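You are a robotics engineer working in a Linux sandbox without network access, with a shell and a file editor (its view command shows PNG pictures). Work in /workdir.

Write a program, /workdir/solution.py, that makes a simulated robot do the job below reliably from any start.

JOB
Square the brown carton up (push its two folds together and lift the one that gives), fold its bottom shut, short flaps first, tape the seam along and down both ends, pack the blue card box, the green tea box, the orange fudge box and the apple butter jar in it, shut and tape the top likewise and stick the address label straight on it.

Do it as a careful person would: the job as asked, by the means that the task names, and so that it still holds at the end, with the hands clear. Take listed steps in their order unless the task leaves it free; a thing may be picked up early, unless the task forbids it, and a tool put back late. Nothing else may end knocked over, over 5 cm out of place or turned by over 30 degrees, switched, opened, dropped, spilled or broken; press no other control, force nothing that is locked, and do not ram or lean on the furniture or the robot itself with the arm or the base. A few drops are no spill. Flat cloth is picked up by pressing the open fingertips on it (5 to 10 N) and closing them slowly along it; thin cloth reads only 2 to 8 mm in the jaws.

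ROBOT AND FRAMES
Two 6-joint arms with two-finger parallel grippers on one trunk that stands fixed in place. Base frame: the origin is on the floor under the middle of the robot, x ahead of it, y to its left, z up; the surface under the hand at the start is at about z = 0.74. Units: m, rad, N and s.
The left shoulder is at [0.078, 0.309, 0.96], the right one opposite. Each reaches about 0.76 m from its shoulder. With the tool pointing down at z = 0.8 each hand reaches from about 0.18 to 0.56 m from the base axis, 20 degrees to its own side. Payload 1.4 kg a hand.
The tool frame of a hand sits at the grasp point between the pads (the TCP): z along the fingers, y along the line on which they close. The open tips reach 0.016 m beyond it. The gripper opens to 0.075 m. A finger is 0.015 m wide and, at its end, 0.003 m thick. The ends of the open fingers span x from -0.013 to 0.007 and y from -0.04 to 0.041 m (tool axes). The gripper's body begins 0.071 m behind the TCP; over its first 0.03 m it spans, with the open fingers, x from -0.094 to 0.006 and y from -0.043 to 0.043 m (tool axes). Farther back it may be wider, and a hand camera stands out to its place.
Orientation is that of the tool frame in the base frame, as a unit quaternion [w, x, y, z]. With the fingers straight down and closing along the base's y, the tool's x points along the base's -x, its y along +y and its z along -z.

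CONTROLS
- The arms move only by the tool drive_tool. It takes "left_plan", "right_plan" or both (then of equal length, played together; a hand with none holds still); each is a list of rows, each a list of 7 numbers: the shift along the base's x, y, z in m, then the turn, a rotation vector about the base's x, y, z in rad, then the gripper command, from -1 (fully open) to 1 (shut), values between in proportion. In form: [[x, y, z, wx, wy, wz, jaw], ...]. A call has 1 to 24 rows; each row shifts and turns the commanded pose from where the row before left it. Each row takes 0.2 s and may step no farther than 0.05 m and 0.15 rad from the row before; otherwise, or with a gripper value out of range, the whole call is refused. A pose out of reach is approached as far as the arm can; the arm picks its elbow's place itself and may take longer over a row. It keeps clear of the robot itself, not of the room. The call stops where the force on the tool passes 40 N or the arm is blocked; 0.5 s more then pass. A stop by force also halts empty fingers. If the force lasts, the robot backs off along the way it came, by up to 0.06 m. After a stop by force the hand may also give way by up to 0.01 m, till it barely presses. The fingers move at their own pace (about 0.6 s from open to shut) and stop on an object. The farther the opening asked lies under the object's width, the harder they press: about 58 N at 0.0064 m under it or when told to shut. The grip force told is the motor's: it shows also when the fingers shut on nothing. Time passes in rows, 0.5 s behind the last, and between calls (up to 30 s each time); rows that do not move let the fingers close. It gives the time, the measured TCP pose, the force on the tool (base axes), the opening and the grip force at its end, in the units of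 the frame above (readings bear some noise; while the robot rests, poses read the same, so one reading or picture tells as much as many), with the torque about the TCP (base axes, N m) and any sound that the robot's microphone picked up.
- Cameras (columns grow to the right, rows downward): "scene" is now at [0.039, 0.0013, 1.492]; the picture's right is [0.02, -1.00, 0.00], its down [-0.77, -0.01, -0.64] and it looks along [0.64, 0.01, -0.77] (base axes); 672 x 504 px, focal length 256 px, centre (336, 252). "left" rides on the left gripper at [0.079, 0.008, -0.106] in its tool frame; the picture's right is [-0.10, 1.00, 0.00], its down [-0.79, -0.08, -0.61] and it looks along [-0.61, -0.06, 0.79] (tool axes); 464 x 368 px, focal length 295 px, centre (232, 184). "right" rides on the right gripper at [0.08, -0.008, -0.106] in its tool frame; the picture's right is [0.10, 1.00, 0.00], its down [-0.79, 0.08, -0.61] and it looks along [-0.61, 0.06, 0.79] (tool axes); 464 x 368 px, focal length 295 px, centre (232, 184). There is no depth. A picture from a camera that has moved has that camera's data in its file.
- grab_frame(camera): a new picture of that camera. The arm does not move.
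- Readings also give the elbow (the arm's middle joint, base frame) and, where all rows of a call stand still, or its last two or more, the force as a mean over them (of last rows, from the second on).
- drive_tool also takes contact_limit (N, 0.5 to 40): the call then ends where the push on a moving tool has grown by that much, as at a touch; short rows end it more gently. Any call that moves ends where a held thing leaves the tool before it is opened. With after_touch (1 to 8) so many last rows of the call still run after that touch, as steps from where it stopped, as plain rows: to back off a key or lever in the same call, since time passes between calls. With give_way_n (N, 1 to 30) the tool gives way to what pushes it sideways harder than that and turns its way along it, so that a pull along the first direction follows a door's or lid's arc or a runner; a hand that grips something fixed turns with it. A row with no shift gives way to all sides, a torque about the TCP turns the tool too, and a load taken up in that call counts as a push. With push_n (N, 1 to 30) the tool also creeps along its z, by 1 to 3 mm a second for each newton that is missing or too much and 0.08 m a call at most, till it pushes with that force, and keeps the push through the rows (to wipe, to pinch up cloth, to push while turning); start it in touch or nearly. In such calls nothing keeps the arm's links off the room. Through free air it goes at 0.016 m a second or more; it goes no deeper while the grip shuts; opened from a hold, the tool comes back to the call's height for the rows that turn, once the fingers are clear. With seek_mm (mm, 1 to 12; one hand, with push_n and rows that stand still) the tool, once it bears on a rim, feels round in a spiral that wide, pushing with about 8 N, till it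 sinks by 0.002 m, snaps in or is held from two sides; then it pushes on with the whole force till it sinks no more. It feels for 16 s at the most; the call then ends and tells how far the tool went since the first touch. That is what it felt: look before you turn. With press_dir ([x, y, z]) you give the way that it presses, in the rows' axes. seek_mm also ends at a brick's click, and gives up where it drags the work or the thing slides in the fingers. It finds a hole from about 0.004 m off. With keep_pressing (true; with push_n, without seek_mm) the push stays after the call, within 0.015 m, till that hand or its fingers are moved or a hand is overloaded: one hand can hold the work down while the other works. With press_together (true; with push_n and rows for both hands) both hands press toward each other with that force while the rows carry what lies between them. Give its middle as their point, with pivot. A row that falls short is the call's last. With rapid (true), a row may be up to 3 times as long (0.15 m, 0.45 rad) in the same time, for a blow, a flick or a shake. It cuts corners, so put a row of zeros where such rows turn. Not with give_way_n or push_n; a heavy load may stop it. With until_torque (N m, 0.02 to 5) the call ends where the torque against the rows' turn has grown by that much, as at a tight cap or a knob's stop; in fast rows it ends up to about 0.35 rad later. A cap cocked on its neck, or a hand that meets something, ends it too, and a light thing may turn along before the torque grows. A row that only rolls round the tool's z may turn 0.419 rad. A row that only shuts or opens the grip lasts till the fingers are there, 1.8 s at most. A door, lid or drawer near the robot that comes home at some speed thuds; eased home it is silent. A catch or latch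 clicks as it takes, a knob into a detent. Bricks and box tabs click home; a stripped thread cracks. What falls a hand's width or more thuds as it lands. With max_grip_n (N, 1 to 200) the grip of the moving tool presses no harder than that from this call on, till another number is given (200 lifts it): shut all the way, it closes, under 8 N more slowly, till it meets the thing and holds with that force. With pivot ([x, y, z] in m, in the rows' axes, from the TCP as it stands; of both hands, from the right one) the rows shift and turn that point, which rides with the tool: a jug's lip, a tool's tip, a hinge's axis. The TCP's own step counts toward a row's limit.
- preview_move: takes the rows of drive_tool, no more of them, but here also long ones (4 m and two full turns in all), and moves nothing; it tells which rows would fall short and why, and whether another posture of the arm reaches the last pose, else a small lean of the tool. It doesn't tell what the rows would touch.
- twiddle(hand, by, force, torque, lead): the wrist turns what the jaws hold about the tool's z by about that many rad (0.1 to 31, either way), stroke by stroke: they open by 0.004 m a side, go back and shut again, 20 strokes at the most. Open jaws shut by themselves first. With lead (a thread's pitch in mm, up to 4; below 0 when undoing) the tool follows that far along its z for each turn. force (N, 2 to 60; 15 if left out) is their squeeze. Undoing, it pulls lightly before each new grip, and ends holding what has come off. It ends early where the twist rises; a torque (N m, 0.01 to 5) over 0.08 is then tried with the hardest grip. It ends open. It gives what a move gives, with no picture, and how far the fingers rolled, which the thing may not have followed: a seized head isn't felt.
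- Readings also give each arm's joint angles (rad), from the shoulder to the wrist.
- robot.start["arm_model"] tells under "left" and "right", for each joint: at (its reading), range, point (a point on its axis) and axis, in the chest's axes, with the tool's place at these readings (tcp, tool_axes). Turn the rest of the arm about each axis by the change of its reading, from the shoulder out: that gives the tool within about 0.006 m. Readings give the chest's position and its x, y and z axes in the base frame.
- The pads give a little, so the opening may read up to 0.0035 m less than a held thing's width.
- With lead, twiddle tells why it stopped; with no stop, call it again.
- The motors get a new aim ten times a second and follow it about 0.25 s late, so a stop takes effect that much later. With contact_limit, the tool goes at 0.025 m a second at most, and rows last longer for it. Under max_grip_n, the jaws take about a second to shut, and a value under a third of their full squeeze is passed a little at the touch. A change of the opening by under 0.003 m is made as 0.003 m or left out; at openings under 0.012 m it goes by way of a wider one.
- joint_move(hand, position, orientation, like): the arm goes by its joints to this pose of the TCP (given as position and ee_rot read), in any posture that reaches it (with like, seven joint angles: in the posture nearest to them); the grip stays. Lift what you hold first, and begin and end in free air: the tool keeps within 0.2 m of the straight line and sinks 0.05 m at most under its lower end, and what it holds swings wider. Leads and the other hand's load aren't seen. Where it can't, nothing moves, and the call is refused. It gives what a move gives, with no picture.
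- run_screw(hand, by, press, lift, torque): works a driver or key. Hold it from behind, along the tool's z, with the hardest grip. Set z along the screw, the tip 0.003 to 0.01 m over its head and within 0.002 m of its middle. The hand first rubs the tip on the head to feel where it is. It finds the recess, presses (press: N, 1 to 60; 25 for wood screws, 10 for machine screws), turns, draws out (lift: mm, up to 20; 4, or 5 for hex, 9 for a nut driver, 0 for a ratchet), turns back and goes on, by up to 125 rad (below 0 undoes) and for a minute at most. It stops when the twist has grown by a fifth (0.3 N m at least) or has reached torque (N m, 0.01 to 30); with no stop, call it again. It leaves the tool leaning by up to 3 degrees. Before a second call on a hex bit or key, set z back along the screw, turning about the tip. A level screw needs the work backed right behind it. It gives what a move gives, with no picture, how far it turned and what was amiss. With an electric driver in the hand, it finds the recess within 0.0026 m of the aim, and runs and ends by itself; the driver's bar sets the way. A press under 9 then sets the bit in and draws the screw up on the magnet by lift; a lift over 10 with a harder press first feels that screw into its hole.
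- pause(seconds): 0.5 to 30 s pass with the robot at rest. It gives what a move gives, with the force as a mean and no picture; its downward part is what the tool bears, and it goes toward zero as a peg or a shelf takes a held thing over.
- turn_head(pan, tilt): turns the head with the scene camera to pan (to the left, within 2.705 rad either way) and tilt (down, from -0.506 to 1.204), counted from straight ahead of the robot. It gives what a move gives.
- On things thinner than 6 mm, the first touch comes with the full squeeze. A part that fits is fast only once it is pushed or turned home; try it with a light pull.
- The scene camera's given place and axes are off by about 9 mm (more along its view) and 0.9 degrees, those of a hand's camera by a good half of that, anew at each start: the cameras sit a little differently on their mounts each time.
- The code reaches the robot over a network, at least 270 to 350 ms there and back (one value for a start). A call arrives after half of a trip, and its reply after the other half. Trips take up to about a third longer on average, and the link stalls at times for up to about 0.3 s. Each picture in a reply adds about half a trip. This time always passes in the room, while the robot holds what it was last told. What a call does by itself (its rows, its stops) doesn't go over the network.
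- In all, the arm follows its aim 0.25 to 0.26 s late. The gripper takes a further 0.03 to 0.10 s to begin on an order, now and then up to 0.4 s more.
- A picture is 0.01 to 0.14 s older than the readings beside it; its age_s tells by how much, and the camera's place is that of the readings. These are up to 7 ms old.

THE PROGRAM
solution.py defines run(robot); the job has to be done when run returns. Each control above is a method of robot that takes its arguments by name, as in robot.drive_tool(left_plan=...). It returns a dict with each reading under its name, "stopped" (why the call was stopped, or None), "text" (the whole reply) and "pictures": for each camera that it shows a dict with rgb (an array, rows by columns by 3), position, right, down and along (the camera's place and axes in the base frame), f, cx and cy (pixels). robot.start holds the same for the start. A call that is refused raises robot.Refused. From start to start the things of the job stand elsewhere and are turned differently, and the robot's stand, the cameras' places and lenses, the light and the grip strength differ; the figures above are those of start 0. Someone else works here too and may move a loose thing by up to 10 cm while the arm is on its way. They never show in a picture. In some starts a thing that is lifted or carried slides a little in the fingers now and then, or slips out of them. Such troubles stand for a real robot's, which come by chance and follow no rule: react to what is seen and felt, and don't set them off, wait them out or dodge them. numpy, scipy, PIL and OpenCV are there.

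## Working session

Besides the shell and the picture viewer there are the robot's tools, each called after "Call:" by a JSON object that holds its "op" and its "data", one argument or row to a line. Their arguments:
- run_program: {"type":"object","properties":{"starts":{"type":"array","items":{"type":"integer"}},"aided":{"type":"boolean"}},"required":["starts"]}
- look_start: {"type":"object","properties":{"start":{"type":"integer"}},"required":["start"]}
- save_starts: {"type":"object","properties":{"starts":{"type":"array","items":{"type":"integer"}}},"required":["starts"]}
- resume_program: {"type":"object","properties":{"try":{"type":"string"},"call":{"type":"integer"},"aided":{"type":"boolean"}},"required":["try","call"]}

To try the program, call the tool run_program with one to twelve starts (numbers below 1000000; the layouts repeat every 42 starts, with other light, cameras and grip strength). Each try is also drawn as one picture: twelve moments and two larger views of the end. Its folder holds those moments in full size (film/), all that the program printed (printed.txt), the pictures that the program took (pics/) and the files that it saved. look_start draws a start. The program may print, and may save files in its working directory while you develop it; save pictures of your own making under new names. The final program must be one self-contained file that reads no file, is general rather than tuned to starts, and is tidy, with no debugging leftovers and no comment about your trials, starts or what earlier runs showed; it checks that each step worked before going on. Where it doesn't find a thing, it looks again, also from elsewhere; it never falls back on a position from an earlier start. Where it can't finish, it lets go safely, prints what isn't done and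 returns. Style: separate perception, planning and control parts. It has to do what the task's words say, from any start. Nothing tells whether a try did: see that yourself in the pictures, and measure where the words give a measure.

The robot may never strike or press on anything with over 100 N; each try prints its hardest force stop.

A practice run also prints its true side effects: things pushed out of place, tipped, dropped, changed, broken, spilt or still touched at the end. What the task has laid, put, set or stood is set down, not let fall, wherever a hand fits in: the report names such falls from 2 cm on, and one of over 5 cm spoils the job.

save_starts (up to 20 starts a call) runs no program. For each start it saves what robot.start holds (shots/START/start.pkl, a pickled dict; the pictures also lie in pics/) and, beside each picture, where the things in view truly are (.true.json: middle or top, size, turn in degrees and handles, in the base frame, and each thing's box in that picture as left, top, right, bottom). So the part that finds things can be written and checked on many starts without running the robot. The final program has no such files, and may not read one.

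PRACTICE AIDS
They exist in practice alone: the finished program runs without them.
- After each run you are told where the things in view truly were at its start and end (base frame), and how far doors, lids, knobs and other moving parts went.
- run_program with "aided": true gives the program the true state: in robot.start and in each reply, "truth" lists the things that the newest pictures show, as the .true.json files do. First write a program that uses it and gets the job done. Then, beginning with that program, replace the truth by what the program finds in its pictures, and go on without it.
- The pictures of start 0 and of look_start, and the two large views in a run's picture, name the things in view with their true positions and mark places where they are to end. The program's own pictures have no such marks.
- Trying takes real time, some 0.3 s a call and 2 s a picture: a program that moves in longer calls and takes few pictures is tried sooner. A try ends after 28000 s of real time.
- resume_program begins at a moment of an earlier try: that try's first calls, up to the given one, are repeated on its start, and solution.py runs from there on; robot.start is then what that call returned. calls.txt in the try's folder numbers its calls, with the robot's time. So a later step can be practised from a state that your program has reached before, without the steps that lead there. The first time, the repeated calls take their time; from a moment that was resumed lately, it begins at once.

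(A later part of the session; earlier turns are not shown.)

```bash
cd /workdir && cat dv.py; ls -d runs/*_start{21,63,105,19,61,103} 2>/dev/null; for d in runs/*_start{63,105}; do echo $d; ls $d | tr '\n' ' '; grep -v "^ " $d/log.txt | tail -14 | cut -c1-150; done; sed -n 108,150p src/30_things.py
```

```text
import pickle,glob,cv2,numpy as np
def logs(run,start='*'):
    for d in sorted(glob.glob(f'/workdir/runs/{run}_start{start}'),key=lambda d:int(d.split('start')[1])):
        try: L=pickle.load(open(d+'/log.pkl','rb'))
        except FileNotFoundError: continue
        for e in L: e['pic']['rgb']=cv2.imdecode(e['pic']['rgb'],1); e['T']={t['name']:t for t in e.get('truth') or []}
        import core as c; W={}
        for e in L: w=W.setdefault(e['camera'],[]); w.append(c.table_colour(c.Camera.of(e['pic']),e['pic']['rgb']) if len(w)<12 else w[len(w)%12]); e['white']=np.median(w,0)
        yield int(d.split('start')[1]),L
def mont(ims,c,name='a'):
    ims=list(ims)
    while len(ims)%c: ims.append(ims[0]*0)
    cv2.imwrite(f'/workdir/v/{name}.png',np.vstack([np.hstack(ims[i:i+c]) for i in range(0,len(ims),c)])[...,::-1])
def pose(e,a):
    from core import Frame,V,Rotation
    w,x,y,z=e[a.name+'_ee_rot']; return Frame(V(*e[a.name+'_position']),Rotation.from_quat([x,y,z,w]).as_matrix())
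def joints(e,a): return np.array(e[a.name+'_joint angles'])[[0,1,3,4,5,6]]
np.set_printoptions(precision=1,suppress=True,linewidth=200)
def view_of(e):
    """the view and state that the program had at a logged picture"""
    import core as c
    c.ROBOT=None; S=c.loads(e['state']); cam=c.Camera.of(e['pic']); C=c.Calibration(); C.unknowns=S['unknowns']
    for a,x in zip(c.ARMS,S['errors']): a.errors=x
    if e['camera']=='scene':
        v=c.View(C.camera(cam),e['pic']['rgb'],e['white']); v.hidden|=v.mask([c.PLATFORM.corners()],2)
        for a in c.ARMS: v.hide(*a.balls(joints(e,a),e[a.name+'_finger_gap']))
    else:
        a=c.LEFT if e['camera']=='left' else c.RIGHT; read=pose(e,a); true=c.Frame(*a.chain(joints(e,a))[:2])
        v=c.View(c.replace(cam,origin=true.place(read.local(cam.origin)),axes=true.axes@read.axes.T@cam.axes),e['pic']['rgb'],e['white'])
        x,r=a.balls(joints(e,a),e[a.name+'_finger_gap']); v.hide(x[:len(c.HAND)-5],r[:len(c.HAND)-5]-.004)
    return v,S['scene']
def overlay(v,rgb,things,z=2,dim=True):
    im=cv2.resize(rgb,None,fx=z,fy=z,interpolation=cv2.INTER_CUBIC)
    if dim: m=cv2.resize(np.uint8(v.hidden),None,fx=z,fy=z)>0; im[m]=im[m]//2+np.uint8([0,0,60])
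    for t,col in things:
        for h in (t.hulls() if t else []): cv2.polylines(im,[cv2.convexHull(np.int32((v.project(h)+.5)*z*16-8))],True,col,1,cv2.LINE_AA,4)
    return im
def check(run,step):
    """the job as it stood at a checkpoint"""
    import core as c
    c.ROBOT=None; c.DevJob=type('DevJob',(c.Job,),{}); c.DevEye=type('DevEye',(c.Eye,),{})
    C=pickle.load(open(sorted(glob.glob('/workdir/runs/%s*'%run))[-1]+'/checks.pkl','rb')); k,=[k for k in C if k.startswith(step)]
    job,err=c.loads(C[k][1])
    for a,x in zip(c.ARMS,err): a.errors=x
    return job
runs/024_start19
runs/025_start19
runs/026_start19
runs/027_start19
runs/028_start19
runs/029_start19
runs/030_start19
runs/031_start19
runs/032_start19
runs/033_start19
runs/034_start19
runs/035_start19
runs/036_start19
runs/037_start19
runs/038_start19
runs/039_start19
runs/040_start19
runs/041_start19
runs/042_start19
runs/043_start19
runs/044_start19
runs/045_start19
runs/046_start19
runs/047_start19
runs/048_start19
runs/049_start19
runs/050_start19
runs/051_start19
runs/052_start19
runs/053_start19
runs/054_start21
runs/058_start19
runs/059_start19
runs/060_start19
runs/061_start19
runs/062_start19
runs/063_start19
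runs/064_start19
runs/065_start19
runs/066_start19
runs/067_start19
runs/068_start19
runs/069_start19
runs/070_start19
runs/071_start19
runs/072_start19
runs/073_start19
runs/074_start19
runs/075_start19
runs/076_start19
runs/077_start19
runs/078_start19
runs/079_start19
runs/080_start19
runs/081_start19
runs/082_start19
runs/083_start19
runs/084_start19
runs/085_start19
runs/086_start19
runs/087_start19
runs/088_start19
runs/089_start19
runs/094_start19
runs/098_start61
runs/098_start63
runs/110_start103
runs/110_start105
runs/098_start63
calls.pkl calls.txt checks.pkl film.png log.pkl log.txt printed.txt solution.py # find the things 0 0s
# make room 53 152s
# square the carton 124 318s
# stand it bottom up 195 438s
# fold the bottom shut 218 488s
Trying to fold the bottom shut: the right hand met something.
Trying to fold the bottom shut: not seen.
Trying to fold the bottom shut: not seen.
Trying to fold the bottom shut: not seen.
Not done: fold the bottom shut; tape the bottom; lay it on its side; stand it upright; pack the blue card box; pack the green tea box; pack the orange
runs/110_start105
calls.pkl calls.txt checks.pkl film film.png log.pkl log.txt pics printed.txt solution.py Trying to pack the orange fudge box: stopped in row 4 (right hand): the held thing left the tool; the commanded pose is now the measured one.
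# pack the apple butter jar 736 1598s
# fold the top shut 777 1688s
# tape the top 897 1895s
['right hand out of reach, approached as far as the arm can: row 1 (row 1: the arm would meet the other arm; short by 0.005 m and 0.017 rad)']
Trying to tape the top: the right arm fell short.
['right hand out of reach, approached as far as the arm can: row 1 (row 1: the arm would meet the other arm; short by 0.006 m and 0.017 rad)']
Trying to tape the top: the right arm fell short.
Trying to tape the top: the left hand has no room for the move.
['right hand out of reach, approached as far as the arm can: row 1 (row 1: the arm would meet the other arm; short by 0.006 m and 0.017 rad)']
Trying to tape the top: the right arm fell short.
# stick the label on 1245 2540s
# put the tape gun back 1285 2647s
The carton is packed, taped and labelled.

@dataclass(frozen=True)
class Good(Thing):
    """A box that is to be packed; it is taken across its width."""
    name: str
    size: tuple
    tint: tuple                         # log of red over green and of green over blue
    tolerance: tuple                    # spread in hue and least share of the tint's strength

    SPINS, LEAST_DEPTH = (0, 180), 0    # from which sides, and how far down at least, it can be taken

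    @property
    def width(self):
        return self.size[1]

    def boxes(self):
        long, wide, high = self.size
        return [self.frame.box((-long / 2, -wide / 2, 0), (long / 2, wide / 2, high))]

    def turns(self, step):
        """Angles by which it is worth turning."""
        return np.arange(-90, 91, step)

    def rolled(self):
        long, wide, high = self.size
        return replace(self, size=(long, high, wide))

    def fallen(self):
        return self


class Jar(Good):
    SPINS = range(0, 360, 30)

    def turns(self, step):
        return V(0, -45, 45)

    def hulls(self):
        """Only the lid."""
        long, _, high = self.size
        return [self.frame.place(disc(long / 2, high - 0.011, high))]

    def fallen(self):
```

```bash
cd /workdir && python - <<'E'
import json,glob
rows=[]
for d in glob.glob('shots/*'):
    s=int(d.split('/')[1]); T={}
    for f in glob.glob(d+'/**/*.true.json',recursive=True):
        j=json.load(open(f))
        for t in (j if isinstance(j,list) else j.get('things',j.get('truth',[]))): T[t['name']]=t
    for n in ('blue card box','green tea box','orange fudge box','apple butter jar'):
        if n in T:
            c=T[n]['centre']
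            if c[0]<.25: rows.append((s%42,s,n[:6],round(c[0],3),round(c[1],3),round(T[n]['yaw'])))
for r in sorted(rows): print(*r)
E
```

```text
1 1 blue c 0.244 0.107 -179
1 43 blue c 0.244 0.107 -179
1 211 blue c 0.244 0.107 -179
1 253 blue c 0.244 0.107 -179
21 21 blue c 0.222 -0.047 -12
21 231 blue c 0.222 -0.047 -12
21 273 blue c 0.222 -0.047 -12
31 31 blue c 0.245 0.116 -93
31 31 green  0.249 0.26 87
31 241 blue c 0.245 0.116 -93
31 241 green  0.249 0.26 87
35 35 green  0.238 0.272 -148
35 203 green  0.238 0.272 -148
35 245 green  0.238 0.272 -148
```

```bash
cd /workdir && grep -n -A14 "# make room" runs/110_start105/log.txt | cut -c1-200; grep -n -A24 "# pack the blue" runs/110_start105/log.txt | cut -c1-220; cat > t_b21.py <<'E'
import dv,core as c,numpy as np,sys
from core import *
for step in ('make room','pack the blue'):
    job=dv.check('110_start105',step); S=job.scene; print(step,S.table,{k[:4]:brief(g) for k,g in S.goods.items()})
    if step=='make room': S0=S
g=S0.goods['blue card box']
def show(plan,g):
    t=plan.paths[0]; a=t.arm; z=t.turns[-1][:,2]
    print(a.name,'z',np.round(z,2),'x',np.round(t.turns[-1][:,0],2),'cost %.1f'%plan.cost,'margin',[round(float(p.joints()[1].min()),2) for p in plan.paths],'leeway',[np.round(1000*a.leeway(p.joints()[0],p.gaps.max(),p.held)) for p in plan.paths])
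    ce,r=a.balls(t.joints()[0],t.gaps.max(),ideal=True); d=PLATFORM.distance(ce)-r; print('  nearest balls',d.argmin(-1),len(HAND),np.round(ce[-1][d[-1].argmin()],3))
np.set_printoptions(precision=3)
for cau in (0,.003,.005,.01,.015):
    LEFT.caution=RIGHT.caution=cau
    try: show(plan_fetching(g,S,job.places.upright),g)
    except Setback as e: print(cau,e)
E
python t_b21.py
```

```text
4:# make room 52 157s
5- h 72 apple  l -1 x-6
6- C 404 -132 -17 ly s2 [0 0 0 0]  ~ -0,2,1 
7-# square the carton 104 277s
8- C 404 -132 -17 ly s2 [0 0 0 0]  ~ 0,3,1 
9- C 467 -157 -1 ly s2 [0 0 0 0]  ~ -1,1,0 
10- C 485 -153 -5 ly s92 [0 0 0 0]  ~ -0,3,-0 s92
11-# stand it bottom up 199 450s
12- C 485 -153 -5 ly s92 [0 0 0 0]  ~ -0,3,-0 
13- C 438 -110 38 up s89 [0 0 0 0]  ~ 0,1,1 s89
14-# lay the tape gun ready 222 506s
15-# fold the bottom shut 223 506s
16- C 438 -110 38 up s89 [0 0 0 0]  ~ -0,1,1 
17- C 436 -113 39 up s89 [-0 38 1 0]  ~ 2,-1,0 
18- C 440 -112 39 up s88 [-0 97 1 111]  ~ 1,1,0 
30:# pack the blue card box 469 966s
31- C 472 -106 38 up s90 [0 0 0 0]  ~ -0,-0,0 
32- h 475 blue c r 0 x0
33-["right hand out of reach, approached as far as the arm can: row 1 (row 1: the arm would meet the robot's body; short by 0.006 m and 0.0 rad)"]
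34-Trying to pack the blue card box: the right arm fell short.
35- C 474 -104 37 up s90 [0 0 0 0]  ~ 1,-1,1 
36- h 488 blue c r 6 x-6
37-["right hand out of reach, approached as far as the arm can: row 1 (row 1: the arm would meet the robot's body; short by 0.008 m and 0.0 rad)"]
38-Trying to pack the blue card box: the right arm fell short.
39- C 474 -104 37 up s90 [0 0 0 0]  ~ 0,-0,1 
40- h 500 blue c r 6 x-5
41-["right hand out of reach, approached as far as the arm can: row 1 (row 1: the arm would meet the robot's body; short by 0.008 m and 0.0 rad)"]
42-Trying to pack the blue card box: the right arm fell short.
43- C 474 -104 37 up s90 [0 0 0 0]  ~ 0,-0,1 
44- h 512 green  l -2 x-1
45- h 530 apple  l -3 x-7
46-Trying to pack the blue card box: there is no place for the blue card box.
47- C 474 -104 37 up s90 [0 0 0 0]  ~ 0,-0,1 
48- h 551 blue c r 5 x-6
49-Trying to pack the blue card box: the blue card box is not in the jaws as it should be.
50- C 474 -104 37 up s90 [0 0 0 0]  ~ 0,-0,1 
51- h 568 blue c r 5 x-6
52-["right hand out of reach, approached as far as the arm can: row 4 (row 4: the arm would meet the robot's body; short by 0.012 m and 0.0 rad)"]
53-Trying to pack the blue card box: the right arm fell short.
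54- C 474 -104 37 up s90 [0 0 0 0]  ~ 0,-0,1 
make room Table(x=np.float64(0.17500000000000004), y=np.float64(-0.20000000000000007), yaw=np.float64(0.0)) {'blue': '221 -47 169', 'gree': '381 196 11', 'oran': '395 311 134', 'appl': '417 86 1'}
pack the blue Table(x=np.float64(0.17500000000000004), y=np.float64(-0.20000000000000007), yaw=np.float64(0.0)) {'blue': '221 -47 169', 'gree': '381 196 11', 'oran': '395 311 134', 'appl': '308 81 -0'}
right z [-0.44  0.24 -0.87] x [ 0.76 -0.42 -0.5 ] cost 9.5 margin [0.21, 0.21, 1.21, 1.21] leeway [array([24.,  4.]), array([11.]), array([77., 75.]), array([75., 77.])]
  nearest balls [14 26] 33 [ 0.176 -0.077  0.865]
right z [-0.44  0.24 -0.87] x [ 0.76 -0.42 -0.5 ] cost 9.5 margin [0.21, 0.21, 1.21, 1.21] leeway [array([21.,  1.]), array([8.]), array([74., 72.]), array([72., 74.])]
  nearest balls [14 26] 33 [ 0.176 -0.077  0.865]
0.005 the right hand has no room for the move
0.01 the right hand has no room for the move
0.015 the right hand has no room for the move
```

```bash
cd /workdir && awk '$2>1090 && $2<1440' runs/117_start313/calls.txt | awk '{printf "%s:%d%s ", $1,$2,substr($4,1,1)}'; echo; ls runs/117_start313/pics | grep png | tr '\n' ' '; cat runs/117_start313/pics/$(ls runs/117_start313/pics | grep json | sed -n 60p)
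```

```text
528:1092d 529:1096d 530:1096g 531:1098d 532:1099d 533:1099g 534:1100g 535:1106d 536:1110d 537:1110g 538:1112d 539:1114d 540:1116d 541:1117d 542:1118d 543:1120d 544:1121d 545:1123d 546:1124d 547:1125d 548:1126d 549:1128d 550:1134d 551:1138d 552:1138g 553:1139d 554:1140d 555:1141g 556:1141g 557:1148d 558:1151d 559:1152g 560:1154d 561:1155d 562:1156d 563:1159d 564:1160d 565:1161d 566:1163d 567:1164d 568:1166d 569:1167d 570:1168d 571:1170d 572:1172d 573:1177d 574:1181d 575:1181g 576:1183d 577:1184d 578:1184g 579:1185g 580:1191d 581:1195d 582:1195g 583:1197d 584:1199d 585:1201d 586:1202d 587:1204d 588:1205d 589:1207d 590:1208d 591:1209d 592:1211d 593:1212d 594:1214d 595:1220d 596:1223d 597:1224g 598:1225d 599:1226d 600:1227g 601:1227g 602:1233d 603:1237d 604:1238g 605:1239d 606:1241d 607:1244d 608:1245d 609:1246d 610:1247d 611:1249d 612:1251d 613:1252d 614:1253d 615:1254d 616:1256d 617:1262d 618:1266d 619:1266g 620:1267d 621:1268d 622:1268g 623:1269g 624:1275d 625:1279d 626:1280g 627:1282d 628:1283d 629:1286d 630:1287d 631:1289d 632:1290d 633:1291d 634:1293d 635:1294d 636:1295d 637:1297d 638:1299d 639:1304d 640:1308d 641:1308g 642:1315d 643:1319d 644:1319g 645:1321d 646:1322d 647:1324d 648:1325d 649:1326d 650:1327d 651:1328d 652:1331d 653:1332d 654:1334d 655:1339d 656:1339g 657:1341d 658:1343d 659:1344d 660:1346d 661:1347d 662:1349d 663:1350d 664:1351d 665:1355d 666:1355g 667:1360d 668:1361g 669:1361g 670:1367d 671:1367g 672:1369d 673:1371d 674:1373d 675:1374d 676:1376d 677:1379d 678:1381d 679:1382d 680:1384d 681:1385d 682:1386d 683:1388d 684:1393d 685:1393g 686:1400d 687:1404d 688:1404g 689:1406d 690:1407d 691:1408d 692:1409d 693:1410d 694:1411d 695:1414d 696:1415d 697:1417d 698:1423d 699:1424d 700:1425g 701:1427d 702:1428d 703:1430d 704:1432d 705:1433d 706:1434d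 707:1436d 708:1437d 
000_left.png 000_right.png 000_scene.png 005_scene.png 010_scene.png 013_scene.png 017_scene.png 020_scene.png 024_scene.png 026_scene.png 030_scene.png 034_scene.png 039_scene.png 041_scene.png 043_scene.png 045_scene.png 049_scene.png 052_scene.png 058_scene.png 062_scene.png 066_scene.png 068_scene.png 070_scene.png 072_scene.png 074_scene.png 076_scene.png 078_scene.png 081_scene.png 084_scene.png 086_scene.png 087_scene.png 088_scene.png 091_left.png 1011_scene.png 1014_scene.png 1032_scene.png 1035_scene.png 1072_scene.png 1073_scene.png 1075_scene.png 107_scene.png 1084_scene.png 1089_scene.png 110_right.png 1154_scene.png 1155_scene.png 1156_scene.png 1159_scene.png 1160_scene.png 1169_scene.png 1186_scene.png 1188_scene.png 1196_scene.png 1199_scene.png 1211_scene.png 128_scene.png 129_scene.png 130_scene.png 132_scene.png 146_scene.png 147_scene.png 151_scene.png 220_scene.png 221_scene.png 225_scene.png 244_scene.png 245_scene.png 246_scene.png 249_scene.png 258_scene.png 308_scene.png 311_scene.png 329_scene.png 332_scene.png 370_scene.png 371_scene.png 373_scene.png 382_scene.png 387_scene.png 456_scene.png 457_scene.png 462_scene.png 476_scene.png 477_scene.png 481_scene.png 499_scene.png 500_scene.png 501_scene.png 503_left.png 517_scene.png 520_scene.png 521_scene.png 523_left.png 539_scene.png 542_scene.png 543_scene.png 546_left.png 561_scene.png 564_scene.png 565_scene.png 568_left.png 583_scene.png 586_scene.png 587_scene.png 590_left.png 606_scene.png 609_scene.png 610_scene.png 613_left.png 628_scene.png 631_scene.png 632_scene.png 635_left.png 650_scene.png 653_scene.png 654_scene.png 657_left.png 672_scene.png 675_right.png 687_scene.png 697_right.png 699_scene.png 700_scene.png 702_left.png 716_scene.png 719_right.png 731_scene.png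 741_right.png 743_scene.png 744_scene.png 747_left.png 764_scene.png 767_right.png 776_scene.png 785_right.png 787_scene.png 788_scene.png 791_right.png 807_scene.png 808_scene.png 811_right.png 817_scene.png 818_scene.png 821_right.png 837_scene.png 838_scene.png 841_right.png 856_scene.png 857_scene.png 860_right.png 866_scene.png 867_scene.png 870_right.png 882_scene.png 883_scene.png 886_right.png 892_scene.png 893_scene.png 896_right.png 909_scene.png 910_scene.png 913_right.png 919_scene.png 920_scene.png 923_right.png 935_scene.png 946_scene.png 949_scene.png 962_scene.png {"position": [0.027, 0.0001, 1.4784], "right": [0.0021, -1.0, 0.0], "down": [-0.8667, -0.0018, -0.4989], "along": [0.4989, 0.001, -0.8667], "f": 345.2, "cx": 336.0, "cy": 252.0, "age_s": 0.023}
```

```bash
cd /workdir && python - <<'E'
import cv2,numpy as np
ims=[]
for n in ['499','520','542','564','586','609','631','653','672','787','807','817','837','856','866','882','892','909','919','946']:
    im=cv2.imread(f'runs/117_start313/pics/{n}_scene.png')[170:370,190:430].copy(); cv2.putText(im,n,(3,15),0,.5,(0,0,255),1); ims.append(im)
cv2.imwrite('v/a.png',np.vstack([np.hstack(ims[i:i+5]) for i in range(0,20,5)]))
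ims=[]
for n in ['791','811','821','841','860','870','886','896','913','923']:
    im=cv2.resize(cv2.imread(f'runs/117_start313/pics/{n}_right.png'),None,fx=.6,fy=.6); cv2.putText(im,n,(3,15),0,.5,(0,0,255),1); ims.append(im)
cv2.imwrite('v/b.png',np.vstack([np.hstack(ims[i:i+5]) for i in range(0,10,5)]))
E
```

```text
(no output)
```

View /workdir/v/a.png

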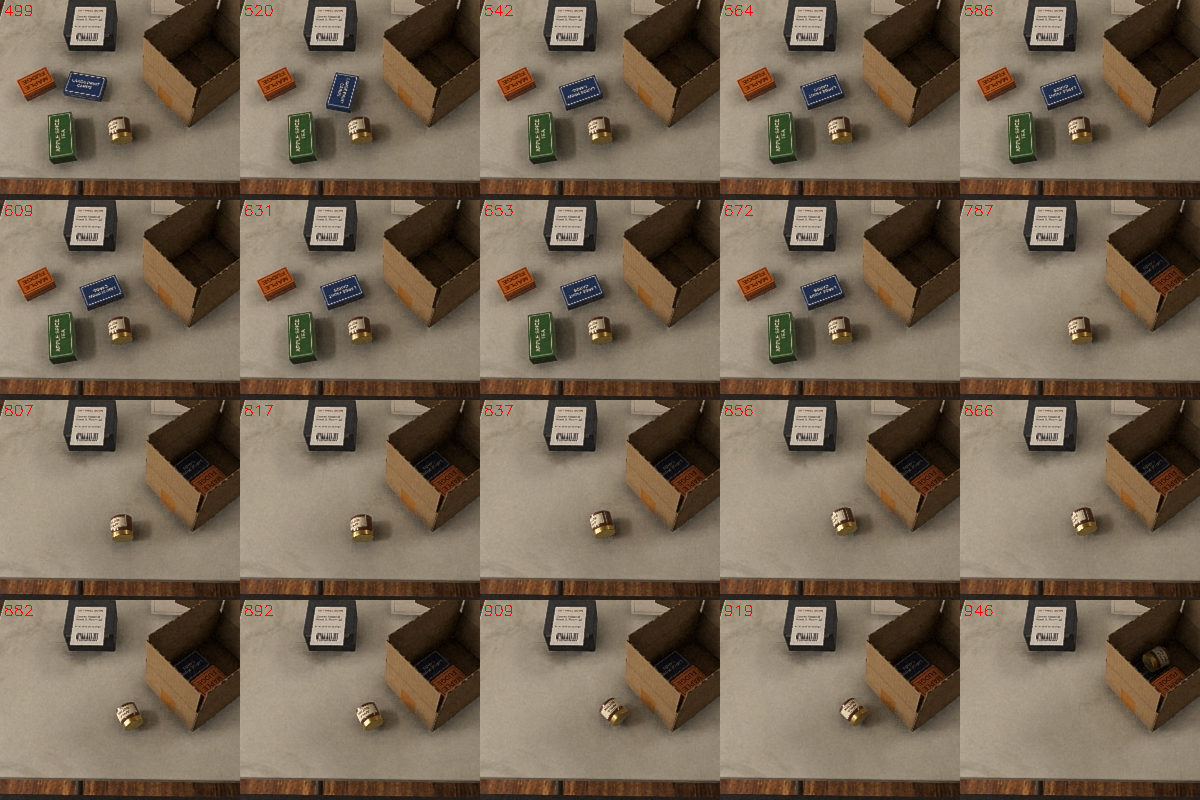

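View /workdir/v/b.png

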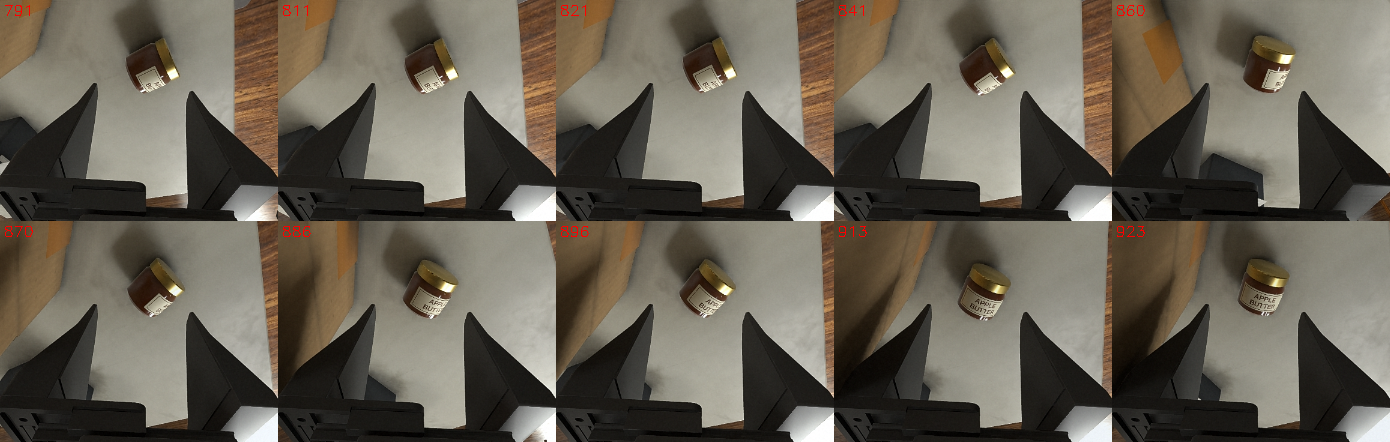

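```bash
cd /workdir && cat src/75_eye.py | sed -n 1,118p; grep -n "^def \|^class \|    def " src/40_perception.py
```

```text
class Eye:
    """Takes the pictures and keeps the scene up to date."""

    HEAD = ((0, 1.05), (-0.4, 0.95), (0.4, 0.95))

    def __init__(self, driver):
        self.driver = driver
        self.calibration = Calibration()
        self.scene = self.head = self.latest = None
        self.doubted = {}
        self.whites = {'scene': [], 'left': [], 'right': []}

    def picture(self, camera):
        return self.driver.call('grab_frame', camera=camera)['pictures'][camera]

    def balanced(self, name, camera, picture):
        """A view whose colours go by the table's in all pictures of the named camera so far."""
        rgb = np.asarray(picture['rgb'])
        self.whites[name].append(table_colour(camera, rgb))
        return View(camera, rgb, np.median(self.whites[name], 0))

    def view(self, head=HEAD[0]):
        """A new view by the scene camera, in which the robot counts as not seen."""
        if head != self.head:
            self.driver.call('turn_head', pan=head[0], tilt=head[1])
            self.head = head
        picture = self.picture('scene')
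        self.mount = Camera.of(picture)
        view = self.latest = self.balanced('scene', self.calibration.camera(self.mount), picture)
        view.hidden |= view.mask([PLATFORM.corners()], 2)
        for arm in ARMS:
            view.hide(*arm.balls(self.driver.joints(arm), self.driver.gap(arm)))
        return view

    def hand_view(self, arm):
        picture = self.picture(arm.name)
        camera, read, true = Camera.of(picture), self.driver.read_pose(arm), self.driver.pose(arm)
        camera = replace(camera, origin=true.place(read.local(camera.origin)),
                         axes=true.axes @ read.axes.T @ camera.axes)
        view = self.balanced(arm.name, camera, picture)
        centres, radii = arm.balls(self.driver.joints(arm), self.driver.gap(arm))
        view.hide(centres[:len(HAND) - 5], radii[:len(HAND) - 5] - 0.004)
        return view

    def find(self, name, finder, view):
        """What the finder finds in the given view or, failing that, in new ones."""
        for head in (None, *self.HEAD):
            if thing := finder(self.view(head) if head else view):
                return thing
        raise Setback(f'the {name} is not to be seen')

    def calibrate(self):
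        """Show each fingertip to the scene camera in the postures that tell most."""
        driver, calibration, empty = self.driver, self.calibration, self.view()
        table = self.find('table', find_table, empty)
        leaflet = self.leaflet(table, empty)[0]
        room = Room([table.frame.box((0, -0.7, 0), (0.7, 0.7, 0.075)), *leaflet.boxes()], [])
        empty.hidden |= ~empty.mask(table.hulls())
        for arm in ARMS:
            postures, seen = showing_postures(arm, empty, room.beside(driver.here(other(arm)))), 0
            while seen < 8 and len(postures):
                joints = postures[np.linalg.det(calibration.doubt(self.mount, arm, postures)).argmax()]
                postures = postures[length(postures - joints) > 0.4]
                driver.travel(posture(arm, joints), room)
                view, sighting = self.view(), (self.mount, arm, driver.joints(arm))
                reach = int(3.5 * np.sqrt(calibration.doubt(*sighting).diagonal().max())) + 2
                if (pixel := find_fingertip(view, empty, driver.pose(arm), reach)) is not None:
                    calibration.add(pixel, *sighting)
                    seen += 1
            driver.travel(posture(arm, Arm.PARKED), room)

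    def survey(self):
        view = self.view()
        table = self.find('table', find_table, view)
        scene = self.scene = Scene(table, *self.leaflet(table, view))
        scene.feeder = self.thing(Feeder(0, 0, 0), view)
        scene.gun = self.thing(Gun(0, 0, 0), view)
        for good in GOODS:
            scene.goods[good.name] = self.thing(good, view)
        self.carton([Carton(0.45, -0.15, 0)], view=view)
        return scene

    def leaflet(self, table, view=None):
        """The leaflet, and the points on it that look like card."""
        leaflet = self.find('leaflet', lambda view: find_leaflet(view, table), view or self.view())
        return leaflet, brown_print(self.latest, leaflet)

    def thing(self, thing, view=None):
        """Where a good, the feeder or the gun is now."""
        return self.find(thing.name, lambda view: find_thing(view, self.scene, thing), view or self.view())

    def carton(self, shapes, view=None, **free):
        self.scene.carton = self.find('carton', lambda view: find_carton(view, self.scene, shapes, free),
                                      view or self.view())
        return self.scene.carton

    def confirm(self, thing, arm=None):
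        """Make sure, with the hands at it, that a thing has not been moved, and tell how far off it seems.

        This goes by a hand's camera if one is named. A doubt is not raised again about a thing that a
        clear look has since found at the same place.
        """
        view, most = (self.hand_view(arm), 0.018) if arm else (self.view(), 0.014)
        seen, before = find_again(view, self.scene, thing), self.doubted.pop(thing.name, None)
        moved = not seen or length(seen.points() - thing.points()).max() > most
        if moved and not (before and before.apart(thing) < 0.005):
            self.doubted[thing.name] = thing
            raise Setback(f'the {thing.name} seems to have been moved')
        return (seen or thing).frame.origin - thing.frame.origin

    def gun_grasp(self, before):
        """The right tool's frame in that of the gun that it holds."""
        gun = find_held_gun(self.view(), before, HeldGun(self.driver.pose(RIGHT), GUN_GRASP))
        if not gun:
            raise Setback('the tape gun is not to be seen in the hand')
        return gun.grasp


5:def ramp(values, zero, one):
9:def filled(likeness):
16:def convex(likeness):
26:class Camera(Frame):
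31:    def of(picture):
35:    def adjusted(self, errors):
39:    def project(self, points):
43:    def ground(self, pixels, z=TABLE_Z):
49:def table_colour(camera, rgb):
62:class View(Camera):
65:    def __init__(self, camera, rgb, white):
73:    def pixels(self, points):
78:    def draw(self, canvas, hulls, value=1, corner=0, zoom=1):
83:    def mask(self, hulls, grow=0, dots=np.empty((0, 3))):
89:    def hide(self, centres, radii):
98:    def brown(self):
101:    def dark(self):
106:    def pale(self):
109:    def red(self):
112:    def tinted(self, tint, spread, least):
120:    def plain(self):
126:    def blobs(self, likeness, z, smallest):
135:class Fit:
138:    def __init__(self, view, evidence, things, margin=0.05):
150:    def outline(self, thing):
156:    def score(self, thing):
161:    def quality(self, thing):
167:    def refine(self, guesses, steps, keep=3, stiffness=0.0, rounds=5):
175:            def varied(offset):
179:            def merit(offset):
201:def find_table(view):
208:def find_leaflet(view, table):
217:def brown_print(view, leaflet):
225:def thing_evidence(view, scene, thing):
238:def guesses_at(thing, place):
250:def find_thing(view, scene, thing):
256:    def is_free(place):
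270:def carton_evidence(view, scene):
279:def fit_carton(view, evidence, shape, free):
293:def find_carton(view, scene, shapes, free):
295:    def merit(fit):
305:def find_again(view, scene, thing):
314:def find_held_gun(view, before, gun):
322:def is_shut(view, carton):
329:def is_taped(view, carton):
331:    def is_orange(along, heights):
339:def is_packed(view, good, carton):
347:def top_light(view, feeder):
354:def find_label(view, carton):
364:def find_fingertip(view, empty, pose, reach):
390:class Calibration:
402:    def __init__(self):
410:    def camera(self, camera, unknowns=None):
413:    def errors(self, arm, unknowns):
418:    def pixel(self, unknowns, camera, arm, joints):
422:    def doubt(self, *sighting):
429:    def add(self, pixel, *sighting):
432:        def residuals(unknowns):
```

```bash
cd /workdir && sed -n 50,330p src/40_perception.py
```

```text
    """The brighter of the pale colours where the table is sure to be, allowing for burnt-out channels."""
    rows, columns = np.mgrid[:rgb.shape[0]:2, :rgb.shape[1]:2]
    central = (np.abs(camera.ground(np.dstack([columns, rows]))[..., :2] - (0.45, -0.125)) < (0.15, 0.475)).all(-1)
    colours = np.float32(rgb[::2, ::2][central | (central.sum() < 120)])
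    bright = colours[colours.mean(1) >= 0.5 * np.percentile(colours.mean(1), 97)]
    strength = (bright.max(1) + 2) / (bright.min(1) + 2)
    pale = bright[strength <= 1.25 * np.percentile(strength, 5)]
    unburnt = pale[pale.max(1) <= max(248, np.percentile(pale.max(1), 5))]
    level, hue = (np.median(part[part.mean(1) >= np.median(part.mean(1))], 0) + 0.1 for part in (pale, unburnt))
    return hue * (level / hue).max()


class View(Camera):
    """One picture, with its camera and with its colours told relative to the table's."""

    def __init__(self, camera, rgb, white):
        super().__init__(camera.origin, camera.axes, camera.focal, camera.centre)
        self.shape = rgb.shape[:2]
        self.hidden = np.zeros(self.shape, bool)
        self.tone = np.float32(rgb / white)
        self.light = self.tone.mean(2)
        self.tint = -np.diff(np.log(self.tone + 0.03)) * (rgb.min(2, keepdims=True) < 232)

    def pixels(self, points):
        """Rows and columns in which the points are seen."""
        u, v = np.moveaxis(np.clip(self.project(points) + 0.5, 0, V(*self.shape[::-1]) - 1).astype(int), -1, 0)
        return v, u

    def draw(self, canvas, hulls, value=1, corner=0, zoom=1):
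        for hull in hulls:
            pixels = np.clip((self.project(hull) - corner + 0.5) * zoom - 0.5, -9000, 9000)
            cv2.fillConvexPoly(canvas, cv2.convexHull(np.int32(np.round(pixels * 16))), value, shift=4)

    def mask(self, hulls, grow=0, dots=np.empty((0, 3))):
        canvas = np.zeros(self.shape, np.uint8)
        self.draw(canvas, hulls)
        canvas[self.pixels(dots)] = 1
        return (cv2.dilate if grow >= 0 else cv2.erode)(canvas, np.ones((2 * abs(grow) + 1,) * 2)) > 0

    def hide(self, centres, radii):
        """Mark what the given balls of the robot cover as not seen. Nothing on the robot is red."""
        canvas = np.zeros(self.shape, np.uint8)
        rim = np.c_[disc(1, 0)[:, :2], np.zeros(16)] @ self.axes.T
        self.draw(canvas, [centre + rim * (1.1 * radius + 0.007) for centre, radius in zip(centres, radii)
                           if (centre - self.origin) @ self.axes[:, 2] > radius + 0.03])
        red = cv2.morphologyEx(np.uint8(self.red() > 0.5), cv2.MORPH_OPEN, np.ones((5, 5)))
        self.hidden |= cv2.morphologyEx(canvas, cv2.MORPH_CLOSE, np.ones((7, 7))) > red

    def brown(self):
        return ramp(self.tint.sum(-1), 0.1, 0.32)

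    def dark(self):
        """Black, or a dark bluish grey, but not a shadow."""
        bluish = ramp(self.light, 0.7, 0.5) * ramp(self.tint.sum(-1), -0.02, -0.1)
        return np.maximum(ramp(self.light, 0.38, 0.26), bluish) * ramp(length(self.tint), 0.45, 0.3)

    def pale(self):
        return ramp(length(self.tint), 0.2, 0.1) * ramp(self.light, 0.4, 0.6)

    def red(self):
        return ramp(self.tint[..., 0] - np.abs(self.tint[..., 1]), 0.08, 0.26)

    def tinted(self, tint, spread, least):
        """How much each pixel has the hue of a tint, and at least the given share of its strength."""
        tint = V(*tint)
        share = self.tint @ tint / np.dot(tint, tint)
        askew = length(self.tint - share[..., None] * tint) / length(tint)
        return (ramp(share, least - 0.12, least + 0.12)
                * ramp(askew / np.maximum(share, 0.3), spread + 0.1, spread - 0.1))

    def plain(self):
        """Where the picture is bright and of one colour for some way round."""
        smooth, window = cv2.GaussianBlur(np.float32(self.tone), (0, 0), 1.2), np.ones((19, 19))
        spread = (cv2.dilate(smooth, window) - cv2.erode(smooth, window)).max(-1)
        return (spread < 0.3 * self.light) & (self.light > 0.4) & ~self.hidden

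    def blobs(self, likeness, z, smallest):
        """Places on a level of the patches that are alike, the largest first."""
        found = cv2.morphologyEx(np.uint8((likeness > 0.5) & ~self.hidden), cv2.MORPH_CLOSE, np.ones((3, 3)))
        _, _, stats, centres = cv2.connectedComponentsWithStats(found)
        places = self.ground(centres[1:], z)
        areas = stats[1:, cv2.CC_STAT_AREA] * (length(places - self.origin) / self.focal) ** 2
        return [places[i] for i in np.argsort(-areas) if areas[i] > smallest]


class Fit:
    """Fits the outline of a thing to evidence that is 1 on it, -1 off it and 0 where unknown."""

    def __init__(self, view, evidence, things, margin=0.05):
        self.view = view
        points = np.vstack([hull for thing in things for hull in thing.hulls()])
        pixels = view.project(points)
        pad = margin * view.focal / length(points.mean(0) - view.origin)
        size = V(*view.shape[::-1])
        self.corner = np.clip(pixels.min(0) - pad, 0, size - 2).astype(int)
        (u0, v0), (u1, v1) = self.corner, np.clip(pixels.max(0) + pad, self.corner + 2, size).astype(int)
        self.zoom = int(np.clip(500 / max(u1 - u0, v1 - v0), 1, 5))
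        crop = cv2.GaussianBlur(np.float32(np.where(view.hidden, 0, evidence)[v0:v1, u0:u1]), (0, 0), 0.9)
        self.evidence = cv2.resize(crop, None, fx=self.zoom, fy=self.zoom, interpolation=cv2.INTER_LINEAR)

    def outline(self, thing):
        canvas = np.zeros(self.evidence.shape, np.uint8)
        self.view.draw(canvas, thing.hulls(), 1, self.corner, self.zoom)
        self.view.draw(canvas, thing.holes(), 0, self.corner, self.zoom)
        return canvas

    def score(self, thing):
        """Evidence within the outline, in pixels."""
        canvas = self.outline(thing)
        return cv2.mean(self.evidence, canvas)[0] * cv2.countNonZero(canvas) / self.zoom ** 2

    def quality(self, thing):
        """Mean evidence within the outline, and the share of a band round it that speaks against it."""
        canvas = self.outline(thing)
        inner, outer = (cv2.dilate(canvas, np.ones((2 * n * self.zoom + 1,) * 2)) for n in (1, 4))
        return cv2.mean(self.evidence, canvas)[0], cv2.mean(np.maximum(self.evidence, 0), outer - inner)[0]

    def refine(self, guesses, steps, keep=3, stiffness=0.0, rounds=5):
        """Climb from the best guesses by steps in the named fields, which halve each round."""
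        names, sizes = list(steps), V(*steps.values())
        random = np.random.default_rng(0)
        results = []
        for guess in sorted(guesses, key=self.score, reverse=True)[:keep]:
            start = V(*[getattr(guess, name) for name in names])

            def varied(offset):
                thing = replace(guess, **dict(zip(names, start + offset * sizes)))
                return thing.recentred(guess.yaw) if isinstance(thing, Gun) else thing

            def merit(offset):
                return self.score(varied(offset)) - np.sum(stiffness * offset ** 2)
            best = np.zeros(len(names))
            top = merit(best)
            for scale in 0.5 ** np.arange(rounds):
                for _ in range(12):
                    before = top
                    mixed = random.normal(size=(len(names), len(names))) / np.sqrt(len(names))
                    for move in np.vstack([np.eye(len(names)), mixed]) * scale:
                        for trial in (best + move, best - move):
                            if (value := merit(trial)) > top:
                                best, top = trial, value
                                break
                    if top < before + 0.05:
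                        break
            results.append((top, varied(best)))
        return max(results, key=lambda result: result[0])[1]


PLACE = dict(x=0.008, y=0.008, yaw=6)


def find_table(view):
    guesses = [Table(x, y, 0) for x in np.arange(0.1, 0.4, 0.05) for y in np.arange(-0.5, 0.2, 0.05)]
    fit = Fit(view, 2 * filled(view.pale()) - 1, guesses)
    table = fit.refine(guesses, dict(x=0.02, y=0.02, yaw=2), keep=1, rounds=4)
    return table if fit.quality(table)[0] > 0.2 else None


def find_leaflet(view, table):
    evidence = np.where(view.mask(table.hulls(), 1), 0, 2 * filled(view.pale() * (view.light > 0.65)) - 1)
    guesses = [Leaflet(x, y, 0) for x in np.arange(0.45, 0.85, 0.03) for y in np.arange(-0.6, 0.3, 0.04)]
    leaflet = Fit(view, evidence, guesses).refine(guesses, PLACE)
    fit = Fit(view, evidence, [leaflet])
    leaflet = fit.refine([leaflet], PLACE)
    return leaflet if fit.quality(leaflet)[0] > 0.1 else None


def brown_print(view, leaflet):
    """Points of the leaflet that look like card."""
    a, b, d = leaflet.hulls()[0][[0, 1, 2]]
    up, across = np.meshgrid(np.linspace(0, 1, 100), np.linspace(0, 1, 140))
    points = a + np.outer(up, b - a) + np.outer(across, d - a)
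    return points[view.brown()[view.pixels(points)] > 0.3]


def thing_evidence(view, scene, thing):
    """What speaks for a good, the feeder or the gun; the standing carton may hide part of it."""
    carton = scene.carton
    covered = view.mask(carton.hulls() if carton and carton.standing else [], 2)
    if isinstance(thing, FallenJar):
        alike = convex(view.brown() * (view.mask(scene.table.hulls(), -2) & ~covered))
    elif isinstance(thing, Good):
        alike = filled(view.tinted(thing.tint, *thing.tolerance))
    else:
        alike = view.dark() if isinstance(thing, Feeder) else filled(view.red())
    return np.where(covered, 0, 2 * alike - 1)


def guesses_at(thing, place):
    """Ways in which a thing can lie so that a patch of its colour is at the place."""
    if isinstance(thing, Good):
        yaws, offsets = [0] if isinstance(thing, Jar) else range(0, 180, 15), [NIL]
    elif isinstance(thing, Feeder):
        yaws, offsets = range(-75, 76, 15), [V(x, y, 0) for x in (-0.015, 0, 0.015) for y in (-0.015, 0, 0.015)]
    else:
        yaws, offsets = range(-90, 91, 15), [Gun.ROLL, Gun(0, 0, 0).handle().origin * (1, 1, 0)]
    return [replace(thing, x=x, y=y, yaw=yaw) for yaw in yaws for offset in offsets
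            for x, y, _ in [place - Rz(yaw) @ offset]]


def find_thing(view, scene, thing):
    """The best fit of a good, the feeder or the gun at the free places that have its colour, the nearer the better."""
    evidence, printed = thing_evidence(view, scene, thing), view.mask(scene.leaflet.hulls())
    taken = [box for other in (scene.gun, *scene.goods.values()) if other and other.name != thing.name
             for box in other.boxes()]

    def is_free(place):
        return (scene.table.inset(place) > 0 and not printed[view.pixels(place)]
                and all(box.distance(V(*place[:2], TABLE_Z + 0.015)) > 0.01 for box in taken))
    height = 0.8 * thing.points()[:, 2].max() + 0.2 * TABLE_Z
    found = []
    for place in list(filter(is_free, view.blobs((evidence + 1) / 2, height, 4e-4)))[:4]:
        guesses = guesses_at(thing, place)
        best = Fit(view, evidence, guesses).refine(guesses, PLACE)
        inside, around = Fit(view, evidence, [best]).quality(best)
        if is_free(best.points().mean(0)) and inside - 2 * around > (0.05 if isinstance(thing, Feeder) else 0.2):
            found.append((inside - 2 * around - min(best.apart(thing), 0.2), best))
    return max(found, key=lambda pair: pair[0], default=(0, None))[1]


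def carton_evidence(view, scene):
    """Brown speaks for the carton only in front of what is pale, since floors and goods can be brown too."""
    evidence = 2 * view.brown() - 1
    others = [box.corners() for thing in scene.things(scene.leaflet, scene.carton) for box in thing.boxes()]
    sure = (view.mask(scene.table.hulls() + scene.leaflet.hulls(), -1)
            & ~view.mask(others, 1, scene.brown_print))
    return np.where(sure, evidence, np.minimum(evidence, 0))


def fit_carton(view, evidence, shape, free):
    """The carton in one shape, near its place or else anywhere, and the merit of that fit."""
    anywhere = [replace(shape, x=x, y=y, yaw=yaw) for x in np.arange(0.25, 0.62, 0.04)
                for y in np.arange(-0.4, 0.12, 0.04) for yaw in range(-40, 61, 20)]
    for guesses in ([shape], anywhere):
        carton = Fit(view, evidence, guesses, 0.12).refine(guesses, dict(x=0.02, y=0.02, yaw=10), rounds=3)
        fit = Fit(view, evidence, [carton])
        carton = fit.refine([carton], {**PLACE, **free})
        inside, around = fit.quality(carton)
        if inside > 0.3 and around < 0.08:
            return carton, fit.score(carton)
    return None, 0


def find_carton(view, scene, shapes, free):
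    """The best fit in any of the shapes. An open box lies or stands in one outline; lying, it is dark in front."""
    def merit(fit):
        carton, score = fit
        if carton and carton.tail_shut and not carton.standing:
            opening, whole = view.mask([carton.mouth()]), view.mask(carton.hulls())
            score *= 1.32 - 0.4 * view.light[opening].mean() / view.light[whole].mean()
        return score
    evidence = carton_evidence(view, scene)
    return max((fit_carton(view, evidence, shape, free) for shape in shapes), key=merit)[0]


def find_again(view, scene, thing):
    """A thing as it fits best near where it was, unless what can be seen of that place speaks against it."""
    evidence = carton_evidence(view, scene) if isinstance(thing, Carton) else thing_evidence(view, scene, thing)
    glare = view.tone.max(2) > 1.15
    fit = Fit(view, np.where(glare, np.maximum(evidence, 0), evidence), [thing])
    area = cv2.countNonZero(fit.outline(thing)) / fit.zoom ** 2
    return fit.refine([thing], PLACE, stiffness=0.004 * area, rounds=3) if fit.quality(thing)[0] > -0.15 else None


def find_held_gun(view, before, gun):
    """How the gun sits in the hand, from what has changed since a view without it."""
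    change = ramp(length(view.tint - before.tint) + 0.6 * np.abs(view.light - before.light), 0.15, 0.4)
    fit = Fit(view, np.where(before.hidden, 0, 2 * change - 1), [gun])
    gun = fit.refine([gun], dict(slid=0.005, tipped=3), stiffness=3)
    return gun if fit.quality(gun)[0] > 0.2 else None


def is_shut(view, carton):
    """Whether the far flap is down: else the dark inside shows beyond the near one."""
    halves = [carton.rim.box((x - 0.03, -0.1, 0), (x + 0.03, 0.1, 0)) for x in (-0.04, 0.04)]
    near, far = (view.light[view.mask([half.corners()]) & ~view.hidden] for half in halves)
    return min(len(near), len(far)) > 20 and np.percentile(far, 20) > 0.6 * np.median(near)


def is_taped(view, carton):
    """Whether the seam and the left wall below it are more orange than the card beside them."""
```

```bash
cd /workdir && sed -n 5,25p src/40_perception.py; grep -l "apple.*left the tool\|make room.*left the tool" runs/1*/log.txt runs/1*/printed.txt | sort -u | tr '\n' ' '; cat > t_fj.py <<'E'
import dv,json,core as c
from core import *
S=dv.check('110_start103','pack the apple').scene
def load(run,n,cam='scene'):
    p=json.load(open(f'runs/{run}/pics/{n}_{cam}.json')); p['rgb']=cv2.imread(f'runs/{run}/pics/{n}_{cam}.png')[...,::-1].copy(); k=Camera.of(p)
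    return View(k,p['rgb'],table_colour(k,p['rgb'])),p['rgb']
J=replace(GOODS[3],x=.31,y=.05).fallen(); S.goods={J.name:J}
ims=[]
for n in ['787','807','817','837','856','866','882','892','909','919']:
    v,rgb=load('117_start313',n); S.table=find_table(v); j=find_thing(v,S,J)
    lid=v.tinted(j.tint,*j.tolerance)*v.mask(j.hulls(),3); m=cv2.moments(np.float32(lid)); p=v.ground(V(m['m10'],m['m01'])/m['m00'],TABLE_Z+.024)-j.frame.origin
    yaw=np.degrees(np.arctan2(p[1],p[0])); k=replace(j,yaw=yaw); print(n,brief(j),'lid %.0f d%.0f n%.0f'%(yaw%180,1000*length(p[:2]),m['m00']))
    u,w=np.int32(v.project(j.frame.at(0,0,.024))); cr=lambda im,z:im[(w-28)*z:(w+28)*z,(u-28)*z:(u+28)*z]
    ev=thing_evidence(v,S,J); e=np.uint8(np.dstack([lid*255,(ev+1)*127,(ev+1)*127]))
    ims.append(np.vstack([cr(dv.overlay(v,rgb,[(j,(255,0,0)),(k,(0,255,0))],4,False),4),cv2.resize(cr(e,1),None,fx=4,fy=4,interpolation=0)]))
dv.mont(ims,5)
E
python t_fj.py
```

```text
def ramp(values, zero, one):
    return np.clip((values - zero) / (one - zero), 0, 1)


def filled(likeness):
    """The likeness with the print on its patches taken as part of them."""
    patches = cv2.morphologyEx(np.uint8(likeness > 0.5), cv2.MORPH_CLOSE, np.ones((3, 3)))
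    cv2.drawContours(patches, cv2.findContours(patches, cv2.RETR_EXTERNAL, cv2.CHAIN_APPROX_SIMPLE)[0], -1, 1, -1)
    return np.maximum(likeness, cv2.erode(patches, np.ones((3, 3))))


def convex(likeness):
    """The likeness with each of its small patches filled out to its convex hull."""
    patches = cv2.morphologyEx(np.uint8(likeness > 0.5), cv2.MORPH_CLOSE, np.ones((3, 3)))
    for hull in map(cv2.convexHull, cv2.findContours(patches, cv2.RETR_EXTERNAL, cv2.CHAIN_APPROX_SIMPLE)[0]):
        if max(cv2.boundingRect(hull)[2:]) < 140:
            cv2.fillConvexPoly(patches, hull, 1)
    return np.maximum(likeness, patches)


@dataclass
runs/106_start78/log.txt runs/106_start78/printed.txt runs/106_start81/log.txt runs/106_start81/printed.txt runs/109_start97/log.txt runs/109_start97/printed.txt runs/110_start102/log.txt runs/110_start102/printed.txt runs/113_start114/log.txt runs/113_start114/printed.txt runs/113_start123/log.txt runs/113_start123/printed.txt runs/114_start302/printed.txt runs/114_start305/printed.txt runs/114_start310/printed.txt runs/117_start313/printed.txt 787 313 54 14 lid 12 d15 n222
807 320 46 49 lid 171 d16 n218
817 319 51 181 lid 5 d16 n220
837 328 49 183 lid 13 d16 n213
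856 336 38 56 lid 172 d16 n207
866 334 43 147 lid 6 d14 n204
882 349 28 44 lid 7 d13 n223
892 349 27 53 lid 2 d14 n205
909 358 17 56 lid 3 d9 n207
919 358 16 53 lid 1 d10 n202
```

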